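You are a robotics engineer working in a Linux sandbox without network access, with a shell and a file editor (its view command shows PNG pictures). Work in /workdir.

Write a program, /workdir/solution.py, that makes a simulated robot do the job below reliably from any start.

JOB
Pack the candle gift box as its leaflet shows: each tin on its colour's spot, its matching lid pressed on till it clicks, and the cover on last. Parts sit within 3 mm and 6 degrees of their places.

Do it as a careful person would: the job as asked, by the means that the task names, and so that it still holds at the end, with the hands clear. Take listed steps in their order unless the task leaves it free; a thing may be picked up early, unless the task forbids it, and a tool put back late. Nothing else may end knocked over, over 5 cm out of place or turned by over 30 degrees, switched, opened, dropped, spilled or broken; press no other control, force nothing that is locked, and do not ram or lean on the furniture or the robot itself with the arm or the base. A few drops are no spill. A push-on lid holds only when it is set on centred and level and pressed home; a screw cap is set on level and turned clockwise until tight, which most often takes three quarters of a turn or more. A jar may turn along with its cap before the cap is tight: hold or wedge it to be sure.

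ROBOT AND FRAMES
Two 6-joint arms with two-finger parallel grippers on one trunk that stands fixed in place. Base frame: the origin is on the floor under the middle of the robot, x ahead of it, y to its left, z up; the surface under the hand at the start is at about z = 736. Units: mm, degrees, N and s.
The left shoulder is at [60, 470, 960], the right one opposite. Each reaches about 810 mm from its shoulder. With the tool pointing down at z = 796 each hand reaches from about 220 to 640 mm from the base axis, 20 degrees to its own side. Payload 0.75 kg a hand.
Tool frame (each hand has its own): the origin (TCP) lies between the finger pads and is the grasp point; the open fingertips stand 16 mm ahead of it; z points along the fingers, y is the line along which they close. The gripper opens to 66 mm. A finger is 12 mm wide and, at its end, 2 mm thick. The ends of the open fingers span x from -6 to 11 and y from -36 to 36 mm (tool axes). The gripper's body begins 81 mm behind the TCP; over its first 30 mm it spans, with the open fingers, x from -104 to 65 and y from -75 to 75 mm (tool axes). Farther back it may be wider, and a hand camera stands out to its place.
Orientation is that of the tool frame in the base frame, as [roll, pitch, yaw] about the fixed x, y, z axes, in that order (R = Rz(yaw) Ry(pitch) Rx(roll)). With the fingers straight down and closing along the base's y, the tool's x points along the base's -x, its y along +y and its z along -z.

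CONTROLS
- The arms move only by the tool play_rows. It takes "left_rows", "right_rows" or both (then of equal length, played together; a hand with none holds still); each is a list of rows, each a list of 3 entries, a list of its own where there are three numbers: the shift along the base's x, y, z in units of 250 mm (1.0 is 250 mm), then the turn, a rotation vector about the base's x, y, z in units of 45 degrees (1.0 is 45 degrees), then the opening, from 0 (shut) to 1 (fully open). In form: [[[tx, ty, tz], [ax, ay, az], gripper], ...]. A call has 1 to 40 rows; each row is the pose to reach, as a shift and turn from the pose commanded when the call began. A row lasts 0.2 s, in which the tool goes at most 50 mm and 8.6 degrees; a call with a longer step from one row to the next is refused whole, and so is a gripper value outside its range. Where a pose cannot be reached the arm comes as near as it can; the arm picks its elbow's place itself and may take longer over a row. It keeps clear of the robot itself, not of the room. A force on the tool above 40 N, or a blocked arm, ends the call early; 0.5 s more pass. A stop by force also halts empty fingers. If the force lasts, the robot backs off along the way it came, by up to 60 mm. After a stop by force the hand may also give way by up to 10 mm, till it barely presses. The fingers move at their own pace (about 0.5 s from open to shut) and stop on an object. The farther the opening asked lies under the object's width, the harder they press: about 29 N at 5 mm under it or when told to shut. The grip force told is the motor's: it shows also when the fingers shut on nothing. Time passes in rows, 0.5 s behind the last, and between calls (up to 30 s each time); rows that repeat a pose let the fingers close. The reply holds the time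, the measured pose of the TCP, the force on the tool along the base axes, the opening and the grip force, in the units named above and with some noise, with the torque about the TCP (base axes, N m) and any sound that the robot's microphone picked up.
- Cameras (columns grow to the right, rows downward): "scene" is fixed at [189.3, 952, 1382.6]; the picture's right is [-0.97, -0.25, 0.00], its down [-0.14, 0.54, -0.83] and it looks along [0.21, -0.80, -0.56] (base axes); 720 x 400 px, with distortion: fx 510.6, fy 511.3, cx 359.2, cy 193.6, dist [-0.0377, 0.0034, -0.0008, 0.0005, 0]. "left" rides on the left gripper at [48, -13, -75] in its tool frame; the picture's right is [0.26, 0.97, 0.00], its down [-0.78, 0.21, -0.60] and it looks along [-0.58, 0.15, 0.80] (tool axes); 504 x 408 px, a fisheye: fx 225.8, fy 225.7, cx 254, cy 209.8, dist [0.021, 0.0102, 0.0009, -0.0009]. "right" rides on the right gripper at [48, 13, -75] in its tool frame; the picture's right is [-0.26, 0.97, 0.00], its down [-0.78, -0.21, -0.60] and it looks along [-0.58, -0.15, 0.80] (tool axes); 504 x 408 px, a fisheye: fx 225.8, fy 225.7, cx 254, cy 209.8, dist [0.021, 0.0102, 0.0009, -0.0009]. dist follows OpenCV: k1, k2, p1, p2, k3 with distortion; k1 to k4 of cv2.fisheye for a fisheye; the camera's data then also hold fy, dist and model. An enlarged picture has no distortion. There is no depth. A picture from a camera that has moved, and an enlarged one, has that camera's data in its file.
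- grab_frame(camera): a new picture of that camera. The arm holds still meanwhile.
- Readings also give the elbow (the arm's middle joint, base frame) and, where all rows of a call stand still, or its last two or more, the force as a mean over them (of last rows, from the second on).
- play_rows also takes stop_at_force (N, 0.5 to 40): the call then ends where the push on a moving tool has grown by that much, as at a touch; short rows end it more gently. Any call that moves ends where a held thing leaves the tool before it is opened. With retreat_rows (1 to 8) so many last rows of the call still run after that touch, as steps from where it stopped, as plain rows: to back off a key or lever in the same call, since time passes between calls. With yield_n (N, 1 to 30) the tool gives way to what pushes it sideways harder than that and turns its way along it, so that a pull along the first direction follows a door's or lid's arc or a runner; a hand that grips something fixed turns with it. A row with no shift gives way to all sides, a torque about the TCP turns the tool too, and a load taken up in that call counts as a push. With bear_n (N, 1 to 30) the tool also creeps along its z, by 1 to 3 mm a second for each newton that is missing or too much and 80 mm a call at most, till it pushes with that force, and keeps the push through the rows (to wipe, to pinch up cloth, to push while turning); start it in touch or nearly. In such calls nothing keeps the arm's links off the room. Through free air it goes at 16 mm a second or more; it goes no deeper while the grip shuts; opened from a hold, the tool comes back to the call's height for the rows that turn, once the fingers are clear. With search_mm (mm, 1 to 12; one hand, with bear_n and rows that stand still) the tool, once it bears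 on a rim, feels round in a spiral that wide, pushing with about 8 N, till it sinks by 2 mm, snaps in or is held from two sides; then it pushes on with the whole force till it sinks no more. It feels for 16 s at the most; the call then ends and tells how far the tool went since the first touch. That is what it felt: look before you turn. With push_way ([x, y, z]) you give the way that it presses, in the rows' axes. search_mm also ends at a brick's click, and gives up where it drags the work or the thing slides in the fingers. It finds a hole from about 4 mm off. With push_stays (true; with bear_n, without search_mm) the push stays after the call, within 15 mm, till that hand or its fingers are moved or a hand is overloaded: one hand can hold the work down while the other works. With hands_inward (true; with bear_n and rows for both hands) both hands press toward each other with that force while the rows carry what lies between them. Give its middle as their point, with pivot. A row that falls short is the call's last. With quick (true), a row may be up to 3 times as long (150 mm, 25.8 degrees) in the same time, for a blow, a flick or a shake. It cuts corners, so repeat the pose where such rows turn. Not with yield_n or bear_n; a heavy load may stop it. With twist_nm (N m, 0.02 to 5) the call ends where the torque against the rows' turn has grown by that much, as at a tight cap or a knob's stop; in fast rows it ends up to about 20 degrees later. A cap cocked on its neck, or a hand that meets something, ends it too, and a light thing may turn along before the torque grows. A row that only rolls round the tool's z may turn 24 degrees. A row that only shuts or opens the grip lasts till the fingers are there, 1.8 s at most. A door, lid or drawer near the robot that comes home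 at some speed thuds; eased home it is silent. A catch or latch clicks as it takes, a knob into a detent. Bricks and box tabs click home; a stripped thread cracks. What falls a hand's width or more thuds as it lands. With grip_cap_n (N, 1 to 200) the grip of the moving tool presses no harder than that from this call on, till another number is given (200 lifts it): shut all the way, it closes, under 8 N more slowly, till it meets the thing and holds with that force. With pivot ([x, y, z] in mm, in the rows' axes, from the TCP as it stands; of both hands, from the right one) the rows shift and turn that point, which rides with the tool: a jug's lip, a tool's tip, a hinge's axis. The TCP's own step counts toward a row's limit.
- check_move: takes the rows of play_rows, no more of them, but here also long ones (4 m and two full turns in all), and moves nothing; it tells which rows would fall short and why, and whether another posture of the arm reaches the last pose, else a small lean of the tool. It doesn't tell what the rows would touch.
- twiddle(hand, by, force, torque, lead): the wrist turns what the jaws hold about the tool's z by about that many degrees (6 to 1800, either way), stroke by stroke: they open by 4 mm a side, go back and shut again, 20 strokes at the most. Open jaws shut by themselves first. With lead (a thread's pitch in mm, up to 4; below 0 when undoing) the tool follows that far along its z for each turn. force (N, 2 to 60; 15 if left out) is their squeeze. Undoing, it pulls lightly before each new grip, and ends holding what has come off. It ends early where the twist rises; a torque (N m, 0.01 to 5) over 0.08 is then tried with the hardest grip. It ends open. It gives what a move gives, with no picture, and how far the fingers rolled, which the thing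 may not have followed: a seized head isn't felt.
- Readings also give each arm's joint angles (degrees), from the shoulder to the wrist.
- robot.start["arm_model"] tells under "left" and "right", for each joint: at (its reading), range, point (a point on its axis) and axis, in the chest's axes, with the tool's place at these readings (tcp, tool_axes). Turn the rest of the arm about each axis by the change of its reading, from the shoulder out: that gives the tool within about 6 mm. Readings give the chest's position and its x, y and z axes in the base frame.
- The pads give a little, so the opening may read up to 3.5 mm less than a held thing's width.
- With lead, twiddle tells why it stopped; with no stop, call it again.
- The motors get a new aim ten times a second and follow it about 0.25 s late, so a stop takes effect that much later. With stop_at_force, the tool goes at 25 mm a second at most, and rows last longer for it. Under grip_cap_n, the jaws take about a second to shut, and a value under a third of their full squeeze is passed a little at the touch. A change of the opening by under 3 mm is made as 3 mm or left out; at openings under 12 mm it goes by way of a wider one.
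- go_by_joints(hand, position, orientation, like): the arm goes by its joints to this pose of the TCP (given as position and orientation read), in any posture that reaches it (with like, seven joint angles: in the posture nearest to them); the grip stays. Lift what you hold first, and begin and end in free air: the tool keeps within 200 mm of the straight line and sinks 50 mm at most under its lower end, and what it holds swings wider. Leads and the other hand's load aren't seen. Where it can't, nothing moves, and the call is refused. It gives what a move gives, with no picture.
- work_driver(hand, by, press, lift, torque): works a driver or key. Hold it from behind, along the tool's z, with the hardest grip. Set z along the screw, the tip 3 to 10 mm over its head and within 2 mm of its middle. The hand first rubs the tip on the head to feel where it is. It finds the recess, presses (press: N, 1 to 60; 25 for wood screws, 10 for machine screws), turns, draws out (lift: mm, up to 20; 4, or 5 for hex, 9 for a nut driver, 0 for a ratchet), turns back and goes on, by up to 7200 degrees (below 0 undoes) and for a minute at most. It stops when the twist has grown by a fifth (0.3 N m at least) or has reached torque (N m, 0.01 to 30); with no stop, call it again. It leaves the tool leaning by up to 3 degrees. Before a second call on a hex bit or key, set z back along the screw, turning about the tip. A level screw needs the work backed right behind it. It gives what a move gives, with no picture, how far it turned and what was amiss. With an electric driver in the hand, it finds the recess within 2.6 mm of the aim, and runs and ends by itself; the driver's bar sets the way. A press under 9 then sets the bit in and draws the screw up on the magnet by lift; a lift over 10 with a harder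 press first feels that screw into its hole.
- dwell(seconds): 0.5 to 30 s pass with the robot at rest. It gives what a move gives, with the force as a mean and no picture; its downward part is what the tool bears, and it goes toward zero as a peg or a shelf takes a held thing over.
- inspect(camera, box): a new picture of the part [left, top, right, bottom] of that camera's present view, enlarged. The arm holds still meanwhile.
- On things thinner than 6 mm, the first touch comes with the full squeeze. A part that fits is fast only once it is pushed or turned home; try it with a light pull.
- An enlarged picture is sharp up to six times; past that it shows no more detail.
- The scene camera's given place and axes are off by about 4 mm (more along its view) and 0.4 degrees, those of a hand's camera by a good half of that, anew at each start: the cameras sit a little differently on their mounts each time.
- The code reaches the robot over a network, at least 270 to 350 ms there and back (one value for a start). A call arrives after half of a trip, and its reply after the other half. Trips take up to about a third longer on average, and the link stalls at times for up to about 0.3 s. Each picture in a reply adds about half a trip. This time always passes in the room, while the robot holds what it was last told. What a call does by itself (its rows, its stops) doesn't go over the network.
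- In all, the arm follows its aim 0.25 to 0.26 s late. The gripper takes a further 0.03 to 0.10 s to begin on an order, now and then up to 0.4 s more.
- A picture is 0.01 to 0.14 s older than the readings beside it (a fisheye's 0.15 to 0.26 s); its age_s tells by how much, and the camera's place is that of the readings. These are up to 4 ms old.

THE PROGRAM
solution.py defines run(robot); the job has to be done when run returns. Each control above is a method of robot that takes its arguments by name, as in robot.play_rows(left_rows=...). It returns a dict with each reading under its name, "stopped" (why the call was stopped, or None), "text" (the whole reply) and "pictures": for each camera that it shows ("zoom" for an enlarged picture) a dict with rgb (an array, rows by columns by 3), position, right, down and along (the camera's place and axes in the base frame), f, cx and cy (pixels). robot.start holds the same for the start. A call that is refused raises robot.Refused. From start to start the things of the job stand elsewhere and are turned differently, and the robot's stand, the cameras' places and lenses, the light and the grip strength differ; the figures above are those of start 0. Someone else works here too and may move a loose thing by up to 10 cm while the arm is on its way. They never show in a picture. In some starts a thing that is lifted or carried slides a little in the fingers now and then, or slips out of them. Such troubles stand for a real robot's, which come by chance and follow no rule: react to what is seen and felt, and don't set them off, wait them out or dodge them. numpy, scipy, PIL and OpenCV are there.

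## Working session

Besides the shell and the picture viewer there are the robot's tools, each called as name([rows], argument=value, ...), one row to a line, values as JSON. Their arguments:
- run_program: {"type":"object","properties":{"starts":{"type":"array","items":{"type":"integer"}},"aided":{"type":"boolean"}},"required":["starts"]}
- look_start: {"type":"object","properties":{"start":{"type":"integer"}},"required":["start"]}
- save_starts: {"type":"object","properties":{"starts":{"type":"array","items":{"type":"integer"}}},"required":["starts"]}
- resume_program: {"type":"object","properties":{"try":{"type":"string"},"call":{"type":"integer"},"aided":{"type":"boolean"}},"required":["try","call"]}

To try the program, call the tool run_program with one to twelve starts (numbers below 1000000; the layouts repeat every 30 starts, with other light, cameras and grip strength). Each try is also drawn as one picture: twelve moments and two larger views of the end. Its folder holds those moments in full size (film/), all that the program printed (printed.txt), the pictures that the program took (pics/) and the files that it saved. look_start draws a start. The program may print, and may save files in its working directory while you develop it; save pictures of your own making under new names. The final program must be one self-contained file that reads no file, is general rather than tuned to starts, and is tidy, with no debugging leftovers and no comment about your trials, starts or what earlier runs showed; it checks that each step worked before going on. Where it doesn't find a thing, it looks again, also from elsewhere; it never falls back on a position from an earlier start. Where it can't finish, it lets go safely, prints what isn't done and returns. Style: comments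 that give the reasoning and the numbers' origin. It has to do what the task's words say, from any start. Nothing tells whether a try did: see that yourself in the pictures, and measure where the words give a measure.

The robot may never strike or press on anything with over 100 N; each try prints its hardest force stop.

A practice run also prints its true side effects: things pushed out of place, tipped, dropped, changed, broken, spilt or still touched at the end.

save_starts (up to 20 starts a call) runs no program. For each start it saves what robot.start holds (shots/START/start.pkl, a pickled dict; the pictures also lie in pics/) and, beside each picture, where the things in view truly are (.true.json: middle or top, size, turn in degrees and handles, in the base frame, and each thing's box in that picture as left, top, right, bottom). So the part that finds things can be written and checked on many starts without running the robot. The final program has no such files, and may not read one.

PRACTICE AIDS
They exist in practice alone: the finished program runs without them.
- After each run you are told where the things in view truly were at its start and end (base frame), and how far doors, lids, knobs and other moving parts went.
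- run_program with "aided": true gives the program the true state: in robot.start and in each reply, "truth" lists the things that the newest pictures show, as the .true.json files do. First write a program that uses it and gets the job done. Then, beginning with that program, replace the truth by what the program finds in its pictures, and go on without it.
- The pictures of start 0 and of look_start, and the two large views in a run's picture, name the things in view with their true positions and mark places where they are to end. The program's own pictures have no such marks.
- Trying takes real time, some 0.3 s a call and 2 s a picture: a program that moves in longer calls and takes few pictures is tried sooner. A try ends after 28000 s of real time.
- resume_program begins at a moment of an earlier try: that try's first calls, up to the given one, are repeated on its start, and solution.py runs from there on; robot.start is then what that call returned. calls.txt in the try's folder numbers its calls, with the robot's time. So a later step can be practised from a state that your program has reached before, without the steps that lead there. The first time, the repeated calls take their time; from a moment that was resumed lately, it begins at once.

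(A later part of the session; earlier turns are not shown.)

```bash
cd /workdir && cat src/60_sight.py src/65_scene.py
```

```text
# ---------------------------------------------------------------- finding things

MAP_STEP = 3.0                               # mm a cell of the search maps
MAP_LOW, MAP_HIGH = (120, -620), (920, 720)  # all that either arm can reach


def paint_maps(rgb):
    hue, saturation, value = cv2.split(cv2.cvtColor(np.float32(rgb / 255), cv2.COLOR_RGB2HSV))
    return {name: ((hue - h0) % 360 <= h1 - h0) & (saturation >= s0) & (saturation <= s1)
            & (value >= v0) & (value <= v1 + 0.01) for name, (h0, h1, s0, s1, v0, v1) in HUES.items()}


def sample(image, pixels):
    return cv2.remap(image, np.float32(pixels), None, cv2.INTER_LINEAR)


class Search:
    """Looks for things that stand anywhere on the table in one picture, by their paints."""

    def __init__(self, world, picture):
        self.world, self.picture, self.camera = world, picture, picture.camera
        self.layers, self.maps = {}, {}
        rows, columns = picture.rgb.shape[:2]
        pixels = np.stack(np.meshgrid(np.arange(1, columns, 3), np.arange(1, rows, 3)), -1)
        depth, paint = self.draw(pixels)
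        self.depth, paint = (cv2.resize(np.float32(a), (columns, rows), interpolation=cv2.INTER_NEAREST)
                             for a in (depth * picture.shows(pixels), paint))
        # Paint that a known thing accounts for counts neither for nor against.
        foretold = paint_maps(paint[..., :3] * (paint != PAINT["table"]).any(-1, keepdims=True))
        self.votes = {}
        for name, there in paint_maps(cv2.GaussianBlur(picture.rgb, (0, 0), 0.8)).items():
            new = 1 - cv2.dilate(np.uint8(foretold[name]), np.ones((5, 5)))
            self.votes[name] = np.float32(np.where(there, new, -1.0))
        self.cells = np.stack(np.meshgrid(*(np.arange(a, b, MAP_STEP) for a, b in zip(MAP_LOW, MAP_HIGH)),
                                          indexing="ij"), -1)

    def draw(self, pixels, bodies=None):
        rays = self.picture.rays(pixels).reshape(-1, 3) @ self.camera[:3, :3].T
        depth, paint = self.world.cast(self.camera[:3, 3], rays, bodies)
        return depth.reshape(pixels.shape[:2]), paint.reshape(*pixels.shape[:2], 4)

    def pixels(self, points):
        """Where points show; off the picture if a known thing hides them."""
        local = apply(inv(self.camera), points)
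        pixels = self.picture.project(local)
        pixels[sample(self.depth, pixels) < norm(local, axis=-1) - 8] = -9
        return pixels

    def map(self, paint, z):
        """Seen from above at a height: 1 where the paint is, -1 where not, 0 if hidden."""
        if z not in self.layers:
            points = np.dstack([self.cells, np.full(self.cells.shape[:2], self.world.table.local[2, 3] + z)])
            self.layers[z] = self.pixels(points)
            # Under 21 degrees the view is too flat to place a thing by.
            self.layers[z][unit(points - self.camera[:3, 3])[..., 2] > -0.36] = -9
        if (paint, z) not in self.maps:
            self.maps[paint, z] = np.pad(sample(self.votes[paint], self.layers[z]), 70)
        return self.maps[paint, z]

    def candidates(self, body, yaws, count):
        """The best places on the table for a body."""
        groups, (nx, ny) = probes(body), self.cells.shape[:2]
        scores = np.zeros((len(yaws), nx, ny), np.float32)
        for score, yaw in zip(scores, yaws):
            for paint, sign, points in groups:
                steps = (apply(flat(0, 0, 0, yaw), points)[:, :2] / MAP_STEP).round().astype(int) + 70
                votes = sum(self.map(paint, z)[i:i + nx, j:j + ny] for (i, j), z in zip(steps, points[:, 2]))
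                score += votes * (sign / len(points) / len(groups))
            score[:] = cv2.GaussianBlur(score, (0, 0), 0.8)
        found = []
        while len(found) < count and scores.max() > 0.5:
            k, i, j = np.unravel_index(scores.argmax(), scores.shape)
            found.append(flat(*self.cells[i, j], 0, yaws[k]))
            scores[:, norm(self.cells - self.cells[i, j], axis=2) < 40] = 0
        return found

    def likeness(self, body, local):
        """How well a drawing of a round thing at about this pose fits the picture."""
        ghost = Body(body.name, body.solids, self.world.table, local)
        middle = apply(inv(self.camera) @ ghost.pose, ghost.middle)
        half = int(42 * self.picture.focal[0] / norm(middle)) + 4
        span = np.arange(-half, half + 1)
        pixels = self.picture.project(middle) + np.stack(np.meshgrid(span, span), -1)
        paint = self.draw(pixels[4:-4, 4:-4], [ghost])[1]
        drawn = cv2.GaussianBlur(np.float32(paint[..., :3] @ FEATURES), (0, 0), 1.0)
        return cv2.matchTemplate(self.picture.colours(pixels) @ FEATURES, drawn, cv2.TM_CCOEFF_NORMED).max()

    def find(self, body, twins):
        """A pose for the body, or None. A tin and the lid of its colour are twins."""
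        if not body.colour:
            # The leaflet faces the robot; of the others only the box has a front and a back.
            reach = {"box": 180, "leaflet": 24}.get(body.kind, 90)
            return next(iter(self.candidates(body, np.arange(-reach, reach, 4.0) - 90, 1)), None)
        best, eye = (0.6, None), self.camera[:3, 3] - self.world.table.local[:3, 3]
        for local in self.candidates(body, [0.0], 3):
            # The twin's top, on the same line of sight, must explain the picture less well.
            ray = local[:3, 3] + UP * body.high[2] - eye
            rivals = [self.likeness(twin, flat(*(eye + ray * (twin.high[2] - eye[2]) / ray[2])[:2]))
                      for twin in twins]
            fit = self.likeness(body, local)
            if fit > max([best[0]] + rivals):
                best = (fit, local)
        return best[1]


def painted_points(body, random):
    """Points spread evenly over the telling paints of a body: (paint, points, normals)."""
    found = {}
    for way in unit(random.normal(size=(80, 3))):
        eye = body.middle + 1e4 * way
        disc = unit(np.cross(way, random.normal(size=(150, 3)))) * np.sqrt(random.random((150, 1)))
        rays = unit(body.middle + disc * norm(body.high - body.middle) - eye)
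        hits = [solid.hit(eye, rays) for solid in body.solids]
        nearest = np.min([t for t, _ in hits], 0)
        for solid, (t, normal) in zip(body.solids, hits):
            met = (t == nearest) & np.isfinite(t)
            if solid.name in HUES:
                found.setdefault(solid.name, []).append(np.c_[eye + rays[met] * t[met, None], normal[met]])
    every = sum(len(rows) for parts in found.values() for rows in parts) // 300 + 1
    return [(name, *np.hsplit(np.vstack(parts)[::every], 2)) for name, parts in found.items()]


def find_fallen(world, body, pictures):
    """The pose, any way up, that best lays a body's paints on what several pictures show.

    Random poses are bred: the best are kept and varied by less and less. Gives the pose
    and its score, which is 1 if all of the paint is seen in all of the pictures.
    """
    random = np.random.default_rng(0)
    searches, patches = [Search(world, p) for p in pictures], painted_points(body, random)
    table = world.table.local[2, 3]

    def rate(places, turns, blur):
        score, area = np.zeros((2, len(places)))
        for search, (name, points, normals) in itertools.product(searches, patches):
            points = (points - body.middle) @ turns.transpose(0, 2, 1) + places[:, None]
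            sight = search.camera[:3, 3] - points
            facing = np.maximum((normals @ turns.transpose(0, 2, 1) * sight).sum(2), 0) / norm(sight, axis=2) ** 3
            # Print and shadow hide some paint, so missing paint counts only half.
            votes = cv2.GaussianBlur(np.maximum(search.votes[name], -0.5), (0, 0), blur)
            score += (facing * sample(votes, search.pixels(points))).sum(1)
            area += facing.sum(1)
        return score, area

    seeds = []
    for search in searches:
        pixels = np.argwhere(np.max([search.votes[name] for name, _, _ in patches], 0) > 0)[:, ::-1]
        rays = search.picture.rays(random.permutation(pixels)[:1500]) @ search.camera[:3, :3].T
        rays = rays[rays[:, 2] < -0.36]
        drop = table + random.uniform(0, 70, len(rays)) - search.camera[2, 3]
        seeds.append(search.camera[:3, 3] + rays * (drop / rays[:, 2])[:, None])
    places = np.vstack(seeds)
    if len(places) < 60:
        return None, 0.0
    # Things mostly come to rest on a face, so that is how the first poses lie.
    turns = (Rotation.from_euler("z", random.uniform(0, 7, (len(places), 1)))
             * Rotation.from_euler("x", random.integers(0, 4, (len(places), 1)) * np.pi / 2))
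    for scale in np.geomspace(1, 0.04, 22):
        matrices = turns.as_matrix()
        places[:, 2] = np.maximum(places[:, 2], table - (matrices[:, 2] @ (body.corners - body.middle).T).min(1))
        score, area = rate(places, matrices, 0.7 + 3 * scale)
        # Upright, lying and upturned poses are bred apart, so that none dies out early.
        order = np.argsort(-score)
        kept = np.concatenate([order[matrices[order, 2, 2].round() == way][:16] for way in (1, 0, -1)])
        best = order[0]
        result = pose(places[best], matrices[best]) @ pose(-body.middle), score[best] / (area[best] + 1e-12)
        parents = np.tile(kept, 16)
        noise = random.normal(size=(len(parents), 6)) * scale * np.repeat(np.linspace(0, 1, 16), len(kept))[:, None]
        places = places[parents] + 16 * noise[:, :3]
        turns = Rotation.from_rotvec(0.5 * noise[:, 3:]) * turns[parents]
    return result
# ---------------------------------------------------------------- keeping track

# A thing counts as seen when this share of its foretold edges is there. Tins mirror
# and carry print, and card differs little from the wooden rack, so less is asked of them.
SEEN_SHARE = {"tin": 0.45, "candle": 0.45, "lid": 0.6, "divider": 0.3, "matchbox": 0.42, "leaflet": 0.4}
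USUAL_SHARE = 0.5
FIXED = np.zeros(6)
IN_RACK = spread(0.7, 0.3, 0.2, 1, 0, 0.1)  # a divider's play in its groove
DRIFT = spread(0.15, 0.15, 0, 0, 0, 0.05)   # of a thing on the table, from picture to picture


def standing(body):
    """The doubt about a thing that stands on the table; round ones have no turn."""
    return spread(4, 4, 0, 0, 0, 0 if body.colour else 2.5)


def anyhow(body):
    """The doubt about a thing that may lie any way."""
    return spread(3, 3, 3, 4, 4, 0) if body.colour else spread(3, 3, 3, 3, 2, 2)


def borne_out(body, report, points=12):
    count, share = report.get(body, (0, 0))
    return count >= points and share >= SEEN_SHARE.get(body.kind, USUAL_SHARE)


class Scene:
    """The arms, the kit and the estimate, kept up to date picture by picture."""

    def __init__(self, robot):
        self.robot, self.world = robot, World()
        self.table = self.world.table
        self.arms = {hand: Arm(robot, self.world, hand) for hand in HANDS}
        self.things = []
        self.box = self.thing("box", "box", box_solids())
        self.box.tops = {c: BOX_FLOOR for c in COLOURS}     # the height at which each colour shows
        self.cover = self.thing("cover", "cover", cover_solids())
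        self.leaflet = self.thing("leaflet", "leaflet", leaflet_solids())
        self.rack = self.thing("rack", "rack", rack_solids())
        self.matchbox = self.thing("matchbox", "matchbox", matchbox_solids())
        self.lids = {c: self.thing(c + " lid", "lid", lid_solids(c), c) for c in COLOURS}
        self.tins = {c: self.thing(c + " tin", "tin", tin_solids(c), c) for c in COLOURS}
        short = divider_solids(SHORT_HALF, [0], (14, DIVIDER_HEIGHT))
        self.dividers = [
            self.thing("long divider", "divider", divider_solids(LONG_HALF, both(PITCH / 2), (0, 13.5))),
            self.thing("first short divider", "divider", short),
            self.thing("second short divider", "divider", short)]
        for divider, y in zip(self.dividers, RACK_SLOTS):
            self.world.put(divider, self.rack, IN_RACK, flat(0, y, RACK_FLOOR))
        self.report = {}
        self.leaflet.worth = 3      # only an obstacle, and only roughly modelled
        # Till the arms are calibrated the filter is kept several times looser, so that an
        # early error cannot lock in. The pictures are kept to be fitted all at once.
        self.prior, self.album = self.world.cov.copy(), []
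        self.world.slop, self.drift = 6 * SLOP, 8 * DRIFT

    def thing(self, name, kind, solids, colour=None):
        body = self.world.add(name, solids, self.table, np.eye(4), FIXED)
        body.kind, body.colour, body.known = kind, colour, False
        self.things.append(body)
        return body

    def packed(self, body):
        """A tin hides its spot, and any part darkens its compartment."""
        if body.colour and self.box.tops[body.colour] == BOX_FLOOR:
            self.box.tops[body.colour] = BOX_FLOOR + TIN_TOP
            self.box.solids.append(shade_solid(*SPOTS[body.colour], PITCH / 2, PITCH / 2))

    def closed(self, tin, lid):
        """Once a lid has clicked, it and its tin are one thing: a candle."""
        self.things.remove(lid)
        lid.known, tin.kind = False, "candle"
        tin.shape(tin.solids + lid_solids(lid.colour, LID_SEAT))

    def seen(self, body, points=12):
        """Whether the last picture bore out where the body is thought to be."""
        return borne_out(body, self.report, points) or any(
            borne_out(tin, self.report, 25) for tin in self.tins.values() if tin.parent is body)

    def missed(self, body):
        return body in self.things and self.report.get(body, (0, 0))[0] >= 25 and body.worth > 0 and not self.seen(body)

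    def take(self, arm, data):
        picture = Picture(arm, data)
        arm.refine(picture.read @ inv(arm.mount))
        picture.postures = {each: each.q for each in self.arms.values()}
        return picture

    def look(self, arm):
        """Take a picture with a hand's camera and bring the estimate up to date."""
        return self.digest(self.take(arm, self.robot.grab_frame(camera=arm.hand)["pictures"][arm.hand]))

    def peer(self, arm, points):
        """The same with an enlarged picture of some points far off; nothing is searched for."""
        wide = Picture(arm, self.robot.start["pictures"][arm.hand])
        pixels = wide.project(apply(inv(arm.lens.pose), points))
        half = np.clip(np.ptp(pixels, axis=0).max() / 2 + 12, 55, 150)
        middle = np.clip((pixels.min(0) + pixels.max(0)) / 2, half, np.array(wide.rgb.shape[1::-1]) - half)
        box = [int(v) for v in np.r_[middle - half, middle + half]]
        picture = self.take(arm, self.robot.inspect(camera=arm.hand, box=box)["pictures"]["zoom"])
        return self.digest(picture, search=False)

    def calibrate(self):
        """Fit the arms' errors and the layout to all pictures so far, afresh."""
        world = self.world
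        start = world.shifted * (np.diag(self.prior) > 0)
        world.cov, world.slop, self.drift = self.prior.copy(), SLOP, DRIFT
        for body in self.things:
            if body.known and body.parent is self.table:
                world.loosen(body, 20 * body.play)
        self.report = world.observe(self.album, (8, 5, 3, 2, 1.5), start)
        self.album = None

    def digest(self, picture, search=True):
        world = self.world
        if self.album is not None:
            self.album.append(picture)
            world.loosen(picture.arm.lens, spread(1, 1, 1, 0, 0, 0))
        for body in self.things:
            if body.known and body.parent in (self.table, self.box) and body.kind != "divider":
                world.loosen(body, self.drift * (body.play > 0))
        before = world.snapshot()
        self.report = world.observe([picture])
        # What carries other things comes first: they may only have moved along with it.
        for rank in (True, False):
            nudged = [b for b in self.things if self.missed(b) and b.play.any()
                      and (b in (self.box, self.rack)) == rank and not self.missed(b.parent)]
            if nudged:
                before = self.refit(picture, nudged, before, 2)
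        slid = [arm.held for arm in self.arms.values() if self.missed(arm.held)]
        before = self.refit(picture, slid, before, 4)
        if search:
            wanted = [b for b in self.things if b.kind != "divider" and b.parent is self.table
                      and not self.seen(b) and (b.astray or self.missed(b) or not b.known)]
            # Big things first: they steady the estimate, and they hide the spots and the
            # drawings that could be taken for tins or lids.
            places = {}
            for group in ([b for b in wanted if not b.colour], [b for b in wanted if b.colour]):
                if group:
                    self.seek(picture, group, places, before)
            for body in self.things:
                body.astray = self.missed(body) or body.astray and not self.seen(body)
        picture.camera = picture.arm.lens.pose
        return picture

    def refit(self, picture, group, before, freedom):
        """Fit again with these bodies free to have shifted; keep that for those it helps."""
        world, now = self.world, self.world.snapshot()
        while group:
            world.restore(before)
            for body in group:
                world.loosen(body, freedom * body.play)
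            loose = world.snapshot()
            report = world.observe([picture], (12 * freedom, 8, 3, 2))
            helped = [b for b in group if borne_out(b, report) and report[b][1] > self.report[b][1] + 0.2]
            if helped == group:
                note('REFIT', freedom, [(b.name, self.report[b], report[b]) for b in group])  # DEV
                self.report = report
                return loose
            group = helped
        world.restore(now)
        return before

    def gauge(self, body, pictures):
        """Where on its parent pictures put a body that is left free, or None if nowhere."""
        now = self.world.snapshot()
        self.world.loosen(body, anyhow(body))
        report = self.world.observe(pictures, (20, 8, 3, 2))
        local = body.local
        self.world.restore(now)
        note('  gauge', report.get(body), tw(twist_to(np.eye(4), inv(body.local) @ local)))  # DEV
        return local if borne_out(body, report) else None

    def seek(self, picture, group, places, before):
        """Search for these bodies, and fit the picture again with those that prove true."""
        world, lens = self.world, picture.arm.lens
        old = {body: self.report[body][1] if self.missed(body) else 0 for body in group}
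        now = world.snapshot()
        for body in group:
            body.known = False
        picture.camera = lens.pose
        search = Search(world, picture)
        fresh = {body: search.find(body, [b for b in self.things if b.colour == body.colour and b is not body])
                 for body in group}
        fresh = {body: inv(lens.pose) @ self.table.pose @ local
                 for body, local in fresh.items() if local is not None and self.has_room(body, local)}
        world.restore(now)
        while fresh:
            world.restore(before)
            for body, in_view in {**places, **fresh}.items():
                self.introduce(body, lens.pose, in_view)
            report = world.observe([picture])
            false = [b for b in fresh if not borne_out(b, report) or report[b][1] < old[b] + 0.1]
            if not false:
                self.report = report
                places.update(fresh)
                note('FOUND', [(b.name, report[b]) for b in fresh])  # DEV
                return
            for body in false:
                del fresh[body]
        world.restore(now)

    def seek_fallen(self, body, pictures):
        """Search for a body that may lie any way up, or on others; gives a pose or None."""
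        known, body.known = body.known, False
        T, score = find_fallen(self.world, body, pictures)
        body.known = known
        note('FALLEN', body.name, len(pictures), score, T is not None and (apply(T, body.middle), tilt_of(T)))  # DEV
        return T if score > 0.4 else None

    def adopt(self, body, T, pictures):
        """Take a rough pose for the body's, and fit it to the pictures that it came from."""
        self.world.put(body, self.table, anyhow(body), inv(self.table.pose) @ T)
        self.report = self.world.observe(pictures, (16, 6, 3, 2))
        T = body.local
        note('ADOPT', body.name, self.report.get(body), T[:3, 3], tilt_of(T))  # DEV
        if tilt_of(T) < 4 and T[2, 3] < 1.5:
            self.world.put(body, self.table, standing(body), flat(*T[:2, 3], 0, yaw_of(T)))

    def has_room(self, body, local):
        """A tin or lid cannot stand on the table where something else does."""
        foot = apply(self.table.pose @ local, [5 * UP])
        return not body.colour or all(other.bounds.distance(apply(inv(other.pose), foot))[0] > 5
                                      for other in self.things if other.known and other.parent is self.table)

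    def introduce(self, body, camera, in_view):
        """Stand a body on the table where the camera's line of sight to its top leads."""
        T, top = inv(self.table.pose) @ camera @ in_view, probes(body)[0][2].mean(0)
        eye = apply(inv(self.table.pose), camera[:3, 3])
        ray = apply(T, top) - eye
        place = eye + ray * (top[2] - eye[2]) / ray[2] - apply(flat(0, 0, 0, yaw_of(T)), top)
        self.world.put(body, self.table, standing(body), flat(*place[:2], 0, yaw_of(T)))
```

```bash
cd /workdir && cat src/70_plan.py src/90_run.py
```

```text
# ---------------------------------------------------------------- planning

PAD = np.array([4.6, 0.0, 12.5])    # the middle of the fingertips' pads (tool axes)
VIEW_HEIGHT = 130.0                 # over the table; twice that of the tallest part
LEANS = (0, 10, 20, 27, 34, 40, 45, 50, 55, 60)
WIDEST_HEADING = 125                # degrees either way; keeps the last joint off its stop
LET_GO = 7.0                        # mm that the fingers open beyond a thing's width


class Grip(NamedTuple):
    point: tuple            # of the thing, between the pads
    width: float            # of the thing there
    gap: float              # of the fingers while they come down on it
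    force: float = 200      # N; 200 is the full squeeze
    turn: tuple = (0, 0, 0)     # of the hand, from closing along the thing's y (degrees)
    rise: float = 0.05      # mm higher for each degree of lean, as a corner of the tip dips
    leans: tuple = LEANS

    def held(self, lean):
        """Where the thing sits in the tool frame when taken with this lean."""
        axes = rot(radians(self.turn)) @ tool_axes(0, lean)
        return pose(PAD) @ inv(pose(self.point + UP * self.rise * lean, axes))


# Each is taken so high that the fingertips stay above the box's rim when it is in:
# a tin by its neck, the cover by the knot of its bow. The hollow matchbox gets a light grip.
GRIPS = {
    "divider": [Grip((-x, 0, 21.5), 3.0, 24) for x in (0, 20, 37)],
    "tin": [Grip((0, 0, 37.2), 2 * NECK_RADIUS, FULL_GAP)],
    "lid": [Grip((0, 0, 8.0), 2 * LID_RADIUS, FULL_GAP)],
    "candle": [Grip((0, 0, LID_SEAT + 8.0), 2 * LID_RADIUS, 60)],
    "matchbox": [Grip((-x, 0, 36.0), 2 * MATCHBOX_HALF[1], 38, 12) for x in (0, 20)],
    "cover": [Grip((0, 0, 42.0), 20.0, 42)],
}
WALL_GRIPS = [Grip((0, y, BOX_RIM - 6), 3.0, 20) for y in both(WELL_Y + 1.5)]


def side_grip(height, width, force=200, roll=0, leans=range(-180, 180, 5)):
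    return Grip((0, 0, height), width, min(width + 20, FULL_GAP), force, (roll, 0, 0), 0, leans)


# A thing that has fallen over is taken round its middle, from any side; a tin also by its ends.
SIDE_GRIPS = {
    "tin": [side_grip(22, 2 * TIN_RADIUS)] + [side_grip(TIN_TOP / 2, TIN_TOP, 12, r, [0]) for r in both(90)],
    "lid": [side_grip(LID_HEIGHT / 2, 2 * LID_RADIUS)],
    "matchbox": [side_grip(21, 2 * MATCHBOX_HALF[1], 12)] + [side_grip(21, MATCHBOX_HEIGHT, 12, r) for r in both(90)],
}


class Seat(NamedTuple):
    """Where a thing is to go."""
    parent: Body
    local: np.ndarray
    mouth: float = 0.0      # the height over the seat at which the thing begins to enter
    within: float = 3.0     # how well it must be lined up there
    proud: float = 2.5      # how far above the seat it may be found and still be in
    play: np.ndarray = FIXED
    middle: tuple = None    # where in the box it is to be centred, if nothing guides it there

    @property
    def pose(self):
        return self.parent.pose @ self.local

    def error(self, body, T):
        """How far a pose is off: sideways, in height (mm) and in turn (degrees)."""
        E = inv(self.pose) @ T
        shift = apply(T, body.middle) - apply(self.pose, body.middle)
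        return norm(shift[:2]), shift[2], np.hypot(tilt_of(E), 0 if body.colour else wrap(yaw_of(E), 180))

    def takes(self, body, T):
        side, height, turn = self.error(body, T)
        return side < 6 and abs(height) < self.proud + 1 and turn < 7


class Move(NamedTuple):
    """One handling of a thing; without a seat, just a way to hold it."""
    cost: float = np.inf
    arm: Arm = None
    grip: Grip = None
    held: np.ndarray = None
    seat: Seat = None


def skin(corners, step):
    """Points on the edges of a convex solid and on the lines across it."""
    corners = np.asarray(corners, float)
    points = np.vstack([np.linspace(a, b, int(2 * norm(b - a) / step) + 2)
                        for a, b in itertools.combinations(corners, 2)])
    return np.vstack([corners, points[np.unique(points // step, axis=0, return_index=True)[1]]])


CAMERA_BODY = ((22, 68), (-36, 36), (-115, -66))
HAND_SKIN = np.vstack([skin(list(itertools.product(*part)), 16) for part in (*PALM, CAMERA_BODY)])
FINGER_SKIN = np.vstack([skin(solid.corners, step) for solid, step in zip(finger_solids(1), (4, 10))])


def hand_points(gap):
    """Points on the hand, and the room that each needs: more, the farther from the tips."""
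    finger = FINGER_SKIN + (0, gap / 2, 0)
    points = np.vstack([HAND_SKIN, finger, finger * (1, -1, 1)])
    return points, 0.1 * (16 - points[:, 2])


def resting(T):
    """The nearest orientation in which one of a thing's axes is plumb."""
    axis = T[:3, np.abs(T[2, :3]).argmax()]
    turn = np.cross(axis * np.sign(axis[2]), UP)
    return rot(unit(turn) * np.arcsin(norm(turn))) @ T[:3, :3]


def laid(body, spot, axes):
    """The seat of a thing that lies on a spot of the table with these axes."""
    T = pose(matrix=axes) @ pose(-body.middle)
    return spot._replace(local=pose((*spot.local[:2, 3], -apply(T, body.corners)[:, 2].min())) @ T)


class Planner:
    """Chooses tool poses that an arm reaches and that touch nothing."""

    def __init__(self, scene):
        self.scene = scene
        self.ground = []

    def map_table(self):
        """The table's edges are not known, but it must reach at least between the parts."""
        scene = self.scene
        corners = np.vstack([b.pose[:2, 3] for b in scene.things if b is not scene.leaflet])
        cells = grid(range(200, 700, 10), range(-300, 500, 10), 1)
        self.ground = cells[(cells @ ConvexHull(corners).equations.T).max(1) < 8, :2]

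    def room(self, points, needs, ignore=()):
        """The least room that these points have to spare from the table and the things."""
        needs = needs + np.zeros(len(points))
        least = (points[:, 2] - self.scene.table.local[2, 3] - needs).min()
        for body in self.scene.things:
            if body.known and body not in ignore:
                local = apply(inv(body.pose), points)
                near = body.bounds.distance(local) - needs < least
                if near.any():
                    least = min(least, *((s.distance(local[near]) - needs[near]).min() for s in body.solids))
        return least

    def stance(self, arm, body, held, place, gap, margins=(1, 0.5)):
        """The best (cost, tool pose) for a thing, held so, to be at a place.

        The margin in room and reach lets a plan survive small changes; less than 1 costs extra.
        """
        points, needs = hand_points(gap)
        upper = points[:, 2] < 0
        # A round thing may be held from any side; the first is where the fingers close level.
        turns = degrees(np.arctan2(place[2, 1], place[2, 0] + 1e-6)) + np.arange(0, 360, 15)
        options = []
        for turn in turns if body.colour else (0, 180):
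            tool = place @ flat(0, 0, 0, turn) @ inv(held)
            lean = 180 - tilt_of(tool)
            if abs(heading(tool)) < WIDEST_HEADING and arm.stretch(tool) < REACH[1] and lean < 66:
                # An upright hand that faces away from its shoulder is steadiest, a stretched arm least.
                x, y, _ = tool[:3, 3] - arm.shoulder
                cost = ((wrap(heading(tool) - degrees(np.arctan2(y, x))) / 90) ** 2 + (6 * tool[2, 1]) ** 2
                        + (lean / 31) ** 2 + max(0, lean - 34) / 4 + (max(0, arm.stretch(tool) - 550) / 35) ** 2)
                options.append((cost, tool))
        best = (np.inf, None)
        for cost, tool in sorted(options, key=lambda option: option[0]):
            if cost < best[0] and abs(tool[2, 1]) < 0.55:
                placed = apply(tool, points)
                tips, rest = (self.room(placed[part], needs[part], [body]) for part in (~upper, upper))
                cost += max(0, 2.5 - tips) + max(0, 8 - rest) / 4
                for margin in margins:
                    if (cost + 10 * (1 - margin) < best[0] and min(tips, rest - 2) > 3 * margin - 4
                            and all(arm.reaches(raised(tool, h), 10 * margin) for h in (0, 55))):
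                        best = (cost + 10 * (1 - margin), tool)
        return best

    def holds(self, body, place, grips=None, taking=True):
        """All ways to hold a thing at a place, the best first."""
        found = []
        for grip, lean in ((g, lean) for g in grips or GRIPS[body.kind] for lean in g.leans):
            held, gap = grip.held(lean), grip.gap if taking else grip.width + LET_GO
            if min(solid.distance(apply(inv(held), HAND_SKIN)).min() for solid in body.solids) > 6:
                found += [Move(abs(grip.point[0]) / 15 + self.stance(arm, body, held, place, gap)[0], arm, grip, held)
                          for arm in self.scene.arms.values()]
        return sorted((hold for hold in found if hold.cost < np.inf), key=lambda hold: hold.cost)

    def join(self, body, holds, seat):
        """The best move that one of these holds also allows at a seat."""
        best = Move()
        for hold in holds:
            if hold.cost < best.cost:
                gap = hold.grip.gap if seat.parent is self.scene.table else hold.grip.width + LET_GO
                cost = hold.cost + self.stance(hold.arm, body, hold.held, seat.pose, gap)[0]
                if cost < best.cost:
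                    best = hold._replace(cost=cost, seat=seat)
        return best

    def free_seats(self, body, near):
        """Seats on the table with room for a thing and the fingers, those nearest to some arms first."""
        table = self.scene.table
        others = [b for b in self.scene.things if b.known and b is not body and b.parent is table]
        (x, y, _), yaw = body.high, yaw_of(body.pose)
        spine = apply(flat(0, 0, table.local[2, 3], yaw), grid(np.linspace(y - x, x - y, 5), [0], 7))
        points = (np.pad(self.ground, ((0, 0), (0, 1)))[:, None] + spine).reshape(-1, 3)
        room = np.min([(b.solids[0] if b.colour and tilt_of(b.pose) < 5 else b.bounds).distance(
            apply(inv(b.pose), points)) for b in others], 0).reshape(-1, 5).min(1)
        cells = self.ground[room > (y + 10 if body.colour else 1.4 * y + 10)]
        while len(cells):
            cell = cells[np.max([norm(cells - arm.shoulder[:2], axis=1) for arm in near], 0).argmin()]
            yield Seat(table, flat(*cell, 0, yaw))
            cells = cells[norm(cells - cell, axis=1) > 25]

    def deliver(self, body, seat, stops):
        """The move that takes a thing to its seat, or to a stop from where it can be taken on."""
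        holds = self.holds(body, body.pose)
        best = self.join(body, holds, seat)
        # Passing a thing on is a second handling, so it must be well worth it.
        if holds and best.cost > 6:
            onward = self.holds(body, seat.pose, taking=False)
            for tried, stop in enumerate(stops):
                if tried >= (10 if best.cost < 20 else 60):
                    break
                move = self.join(body, holds, stop)
                if move.cost + 2 < best.cost:
                    move = move._replace(cost=move.cost + 2 + self.join(body, onward, stop).cost)
                    best = min(best, move, key=lambda each: each.cost)
        return best

    def righting(self, body, place, moves, limit, spots=None):
        """The first of so many moves that stand a fallen thing up.

        One move swings the hand from leaning one way to leaning the other, which tips the
        thing by a quarter turn. It may first have to be laid so that this is enough, and
        before that be brought, as it lies, to where the hand has room to lean.
        """
        holds = [hold for hold in self.holds(body, place, SIDE_GRIPS[body.kind]) if hold.cost < limit]
        near = [arm for arm in self.scene.arms.values() if holds and arm is holds[0].arm]
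        rests = {1: [np.eye(3)], 2: [rot((0, a, 0)) for a in both(np.pi / 2)], 3: [resting(place)]}[moves]
        for spot in holds and (spots or itertools.islice(self.free_seats(body, near), 0, 60, 3)):
            for rest, yaw in itertools.product(rests, [0] if moves == 1 and body.colour else range(0, 360, 45)):
                seat = laid(body, spot, rot(UP * radians(yaw)) @ rest)
                move = self.join(body, holds, seat)
                if move.cost < limit and (moves == 1 or self.righting(body, seat.pose, moves - 1, 16, [spot]).arm):
                    return move
        return Move()

    def viewpoint(self, arm, point, distance, lean, turn=0):
        """A tool pose that faces a point on the table from a distance, or None."""
        x, y, _ = point - arm.shoulder
        yaw = degrees(np.arctan2(y, x)) + turn
        above = flat(*point[:2], self.scene.table.local[2, 3] + VIEW_HEIGHT, yaw)
        tool = pose(apply(above, (-distance, 0, 0)), tool_axes(yaw, lean))
        points, needs = hand_points(FULL_GAP)
        if abs(yaw) < WIDEST_HEADING and arm.reaches(tool, 10) and self.room(apply(tool, points), needs) > 20:
            return tool
        return None

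    def route(self, arm, goal):
        """Poses that lead up, across and down to a goal, no higher than need be."""
        points, needs = hand_points(arm.gap)
        if arm.held:
            load = apply(arm.held.local, skin(arm.held.bounds.corners, 12))
            points, needs = np.vstack([points, load]), np.r_[needs, np.zeros(len(load))]
        start = arm.pose
        level = min(start[2, 3], goal[2, 3])
        for back, lift in sorted(itertools.product((0, 50, 100), range(0, 150, 15)), key=sum):
            ends = [raised(T, max(0, level + lift - T[2, 3])) for T in (start, goal)]
            vias = [ends[0]] + [pose((-back, 0, 0)) @ T for T in ends if back] + [ends[1]]
            way = [T for a, b in zip(vias, vias[1:]) for T in arm.line(a, b, 25)]
            if all(arm.reaches(T) for T in vias) and all(
                    self.room(apply(T, points), needs, [arm.held]) > 14 for T in [ends[0]] + way):
                vias.append(goal)
                return [b for a, b in zip([start] + vias, vias) if np.abs(a - b).max() > 1e-6]
        raise Trouble(f"the {arm.hand} arm has no clear way to {goal[:3, 3].round()}")
# ---------------------------------------------------------------- the job

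TURNS = 10          # actions spent on one part before the job is given up
CENTRED = 2.0       # mm; leaves a millimetre of the allowed three for the cameras' error
# Shifts of the box (mm), all well short of the 5 cm by which a thing may end out of place.
DRAWS = ((-33, 8), (-22, 22), (-22, -22), (-18, 0), (0, 28))


class Job(Hands):
    """Works through the leaflet, always at the first step that is not seen to be done."""

    def __init__(self, robot):
        super().__init__(robot)
        scene, box, depth = self.scene, self.scene.box, BOX_RIM - BOX_FLOOR
        places = [flat(WELL_MIDDLE, 0, BOX_FLOOR)] + [flat(x, 0, BOX_FLOOR, 90) for x in CROSSINGS]
        # How well each is lined up is about half of its clearance.
        self.seats = {d: Seat(box, T, depth, 0.8, play=spread(0.5, 0.3, 0, 0.6, 0, 0.15))
                      for d, T in zip(scene.dividers, places)}
        for c, tin in scene.tins.items():
            self.seats[tin] = Seat(box, flat(*SPOTS[c], BOX_FLOOR), depth, 1.1,
                                   play=spread(1.2, 1.2, 0, 0, 0, 0), middle=SPOTS[c])
        for c, lid in scene.lids.items():
            # An unpressed lid rests 1.5 mm high.
            self.seats[lid] = Seat(scene.tins[c], flat(0, 0, LID_SEAT + 1.5), TIN_TOP - LID_SEAT, 0.9, 4.0,
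                                   middle=SPOTS[c])
        pocket = (np.mean(POCKET_X), 0)
        self.seats[scene.matchbox] = Seat(box, flat(*pocket, BOX_FLOOR, 90), depth, 1.1,
                                          play=spread(1.5, 1, 0, 0, 0, 0.8), middle=pocket)
        self.seats[scene.cover] = Seat(box, flat(0, 0, COVER_SEAT), 32, 1.0, play=spread(0.8, 0.8, 0, 0, 0, 0.5))
        self.current = None     # the part that is being worked on
        self.box_home = None    # where the box stood before it was first drawn
        self.turns = dict.fromkeys([*self.seats, None], 0)
        self.centrings = dict.fromkeys(self.seats, 0)

    def is_in(self, body):
        seat = self.seats[body]
        return body.parent is seat.parent and seat.error(body, body.pose)[0] < PITCH / 2

    def is_askew(self, body):
        """Neither in a seat nor standing on the table."""
        return body.parent is self.scene.table and (tilt_of(body.local) > 1 or body.local[2, 3] > 1)

    def is_done(self, body):
        if body.kind == "lid":
            return body not in self.scene.things
        seat, allowed = self.seats[body], CENTRED if self.centrings[body] < 2 else 3.0
        return self.is_in(body) and (not seat.middle or seat.error(body, body.pose)[0] < allowed)

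    def to_do(self):
        return [body for body in self.seats if not self.is_done(body)]

    def take_stock(self):
        """Find whatever is missing. A part that lies in its seat belongs to it."""
        scene = self.scene
        for body in scene.things:
            if not body.known or body.astray:
                self.find(body)
        for body, seat in self.seats.items():
            if body.parent is scene.table and seat.takes(body, body.pose):
                E = inv(seat.pose) @ body.pose
                self.world.put(body, seat.parent, seat.play, seat.local @ flat(*E[:2, 3] * bool(seat.middle)))
                if seat.parent is scene.box:
                    scene.packed(body)

    def plan(self, body):
        """The next move for a part that is not in its seat."""
        planner = self.planner
        if tilt_of(body.pose) < 30:
            # A divider stands only in a slot, so it is passed on by the slot of its twin.
            stops = planner.free_seats(body, self.arms.values()) if body.kind != "divider" else [
                self.seats[d] for d in self.scene.dividers if d.solids is body.solids and not self.is_in(d)]
            move = planner.deliver(body, self.seats[body], stops)
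            if move.arm or not self.is_askew(body):
                return move
        rightings = (planner.righting(body, body.pose, moves, limit)
                     for limit in (16, np.inf) for moves in (1, 2, 3) if body.kind in SIDE_GRIPS)
        return next((move for move in rightings if move.arm), Move())

    def choose(self, bodies):
        """Tins may go in in any order, and so may lids: one that is hard to get at waits,
        since the others may be in its way. One that has fallen is cleared away first."""
        best = (bodies[0], Move())
        for body in sorted(bodies, key=lambda b: not self.is_askew(b)):
            move = self.plan(body)
            note('PLAN', body.name, move.cost, move.arm and (move.arm.hand, round(180 - tilt_of(move.held)), move.seat.parent.name, move.seat.pose[:2, 3], round(tilt_of(move.seat.pose))))  # DEV
            if move.cost < (np.inf if self.is_askew(body) else 16):
                return body, move
            if move.cost < best[1].cost:
                best = (body, move)
        return best

    def bring(self, body, move):
        if not move.arm:
            body.astray = True
            raise Trouble(f"no arm can bring the {body.name} to its place")
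        note('MOVE', body.name)  # DEV
        self.take(body, move)
        self.set_down(move.arm, move.seat)
        if body.kind == "lid" and self.is_in(body):
            self.close(move.arm, body)

    def close(self, arm, lid):
        """Press a lid home. The click counts, even if the move then goes wrong."""
        tin, clicks = lid.parent, arm.clicks
        try:
            self.press(arm, lid)
        finally:
            if arm.clicks > clicks:
                self.scene.closed(tin, lid)
        self.world.loosen(tin, tin.play)
        self.scene.look(arm)
        note('closed', self.scene.report.get(tin), np.array(self.seats[tin].error(tin, tin.pose)))  # DEV
        if arm.clicks == clicks:
            raise Trouble(f"the {lid.name} did not click")

    def centre(self, body):
        """Shift a part to the middle of its compartment without taking it out."""
        seat = self.seats[body]._replace(mouth=0, within=0.8)
        note('CENTRE', body.name, seat.error(body, body.pose)[0])  # DEV
        self.centrings[body] += 1
        move = self.planner.deliver(body, seat, [])
        if not move.arm:
            raise Trouble(f"no hand gets at the {body.name}")
        self.take(body, move)
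        self.set_down(move.arm, seat, carry=False)

    def draw_box(self, body, cost):
        """Draw the box nearer if that makes a hard move much easier; tells if it did."""
        scene, planner, box = self.scene, self.planner, self.scene.box
        contents, start = [b for b in scene.things if box in b.lineage()], box.local
        home = start[:2, 3] if self.box_home is None else self.box_home
        for shift in DRAWS:
            seat = Seat(scene.table, flat(*home + shift, 0, yaw_of(start)))
            if planner.room(apply(seat.pose, skin(grid(*map(both, BOX_HALF), 10), 8)), 5, contents) > 0:
                box.local = seat.local
                easier = self.plan(body).cost < cost - 8
                box.local = start
                move = planner.join(box, planner.holds(box, box.pose, WALL_GRIPS), seat)
                if easier and move.arm:
                    note('DRAW', shift, move.cost)  # DEV
                    self.box_home = home
                    self.slide(box, move)
                    return True
        return False

    def contents_in_order(self):
        """The last chance to see the contents, before the cover hides them."""
        for turn in (25, -25):
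            self.glance(self.scene.box.pose[:3, 3], turn)
        return self.to_do() == [self.scene.cover] and not any(b.astray for b in self.scene.things)

    def advance(self):
        """Do one action toward the first step that is not done."""
        self.current = body = self.to_do()[0]
        if self.is_in(body) and body.kind != "lid":
            self.centre(body)
        elif body is not self.scene.cover or self.is_askew(body) or self.contents_in_order():
            rest = [b for b in self.to_do()[1:] if b.colour and b.kind == body.kind and not self.is_in(b)]
            self.current, move = self.choose([body] + rest)
            if move.cost < 20 or not self.draw_box(self.current, move.cost):
                self.bring(self.current, move)

    def spare_seat(self, arm):
        """Somewhere to put a held thing aside, the way up that it is held."""
        scene, body = self.scene, arm.held
        if body.kind == "divider":
            return Seat(scene.rack, flat(0, RACK_SLOTS[scene.dividers.index(body)], RACK_FLOOR), 9, 0.8, play=IN_RACK)
        for seat in self.planner.free_seats(body, self.arms.values()):
            if tilt_of(body.pose) > 45:
                seat = laid(body, seat, resting(body.pose))
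            if self.planner.stance(arm, body, body.local, seat.pose, FULL_GAP)[1] is not None:
                return seat
        raise Trouble(f"there is no room for the {body.name}")

    def recover(self):
        """Get both hands empty and into free air."""
        for arm in self.arms.values():
            if arm.held and not arm.holds():
                self.unseat(arm.held)
                arm.held = None
            if not arm.held and arm.opening == 0:
                arm.grip(arm.gap + LET_GO + 2, grip_cap_n=200)
            if arm.stopped or arm.pose[2, 3] < self.scene.table.local[2, 3] + BOW_TOP:
                arm.back_off(35)
        for arm in self.arms.values():
            if arm.held:
                self.set_down(arm, self.spare_seat(arm))

    def work(self):
        self.survey()
        troubled = False
        while True:
            self.current = None
            try:
                if troubled:
                    self.recover()
                troubled = False
                self.take_stock()
                if not len(self.planner.ground):
                    self.planner.map_table()
                    self.scene.leaflet.worth = 0
                if not self.to_do():
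                    return
                self.advance()
            except Trouble as trouble:
                note('TROUBLE', trouble)  # DEV
                print(f"Setback: {trouble}")
                troubled = True
            self.turns[self.current] += 1
            if self.turns[self.current] >= (TURNS if self.current else 4):
                return

    def finish(self):
        try:
            self.recover()
            for arm in self.arms.values():
                self.park(arm)
        except Trouble as trouble:
            print(f"Could not clear the hands: {trouble}")
        left = self.to_do()
        print("Not done: " + ", ".join(body.name for body in left) if left else "The gift box is packed.")


def run(robot):
    job = Job(robot)
    try:
        job.work()
    except Trouble as trouble:
        print(f"Could not look over the table: {trouble}")
    job.finish()
```

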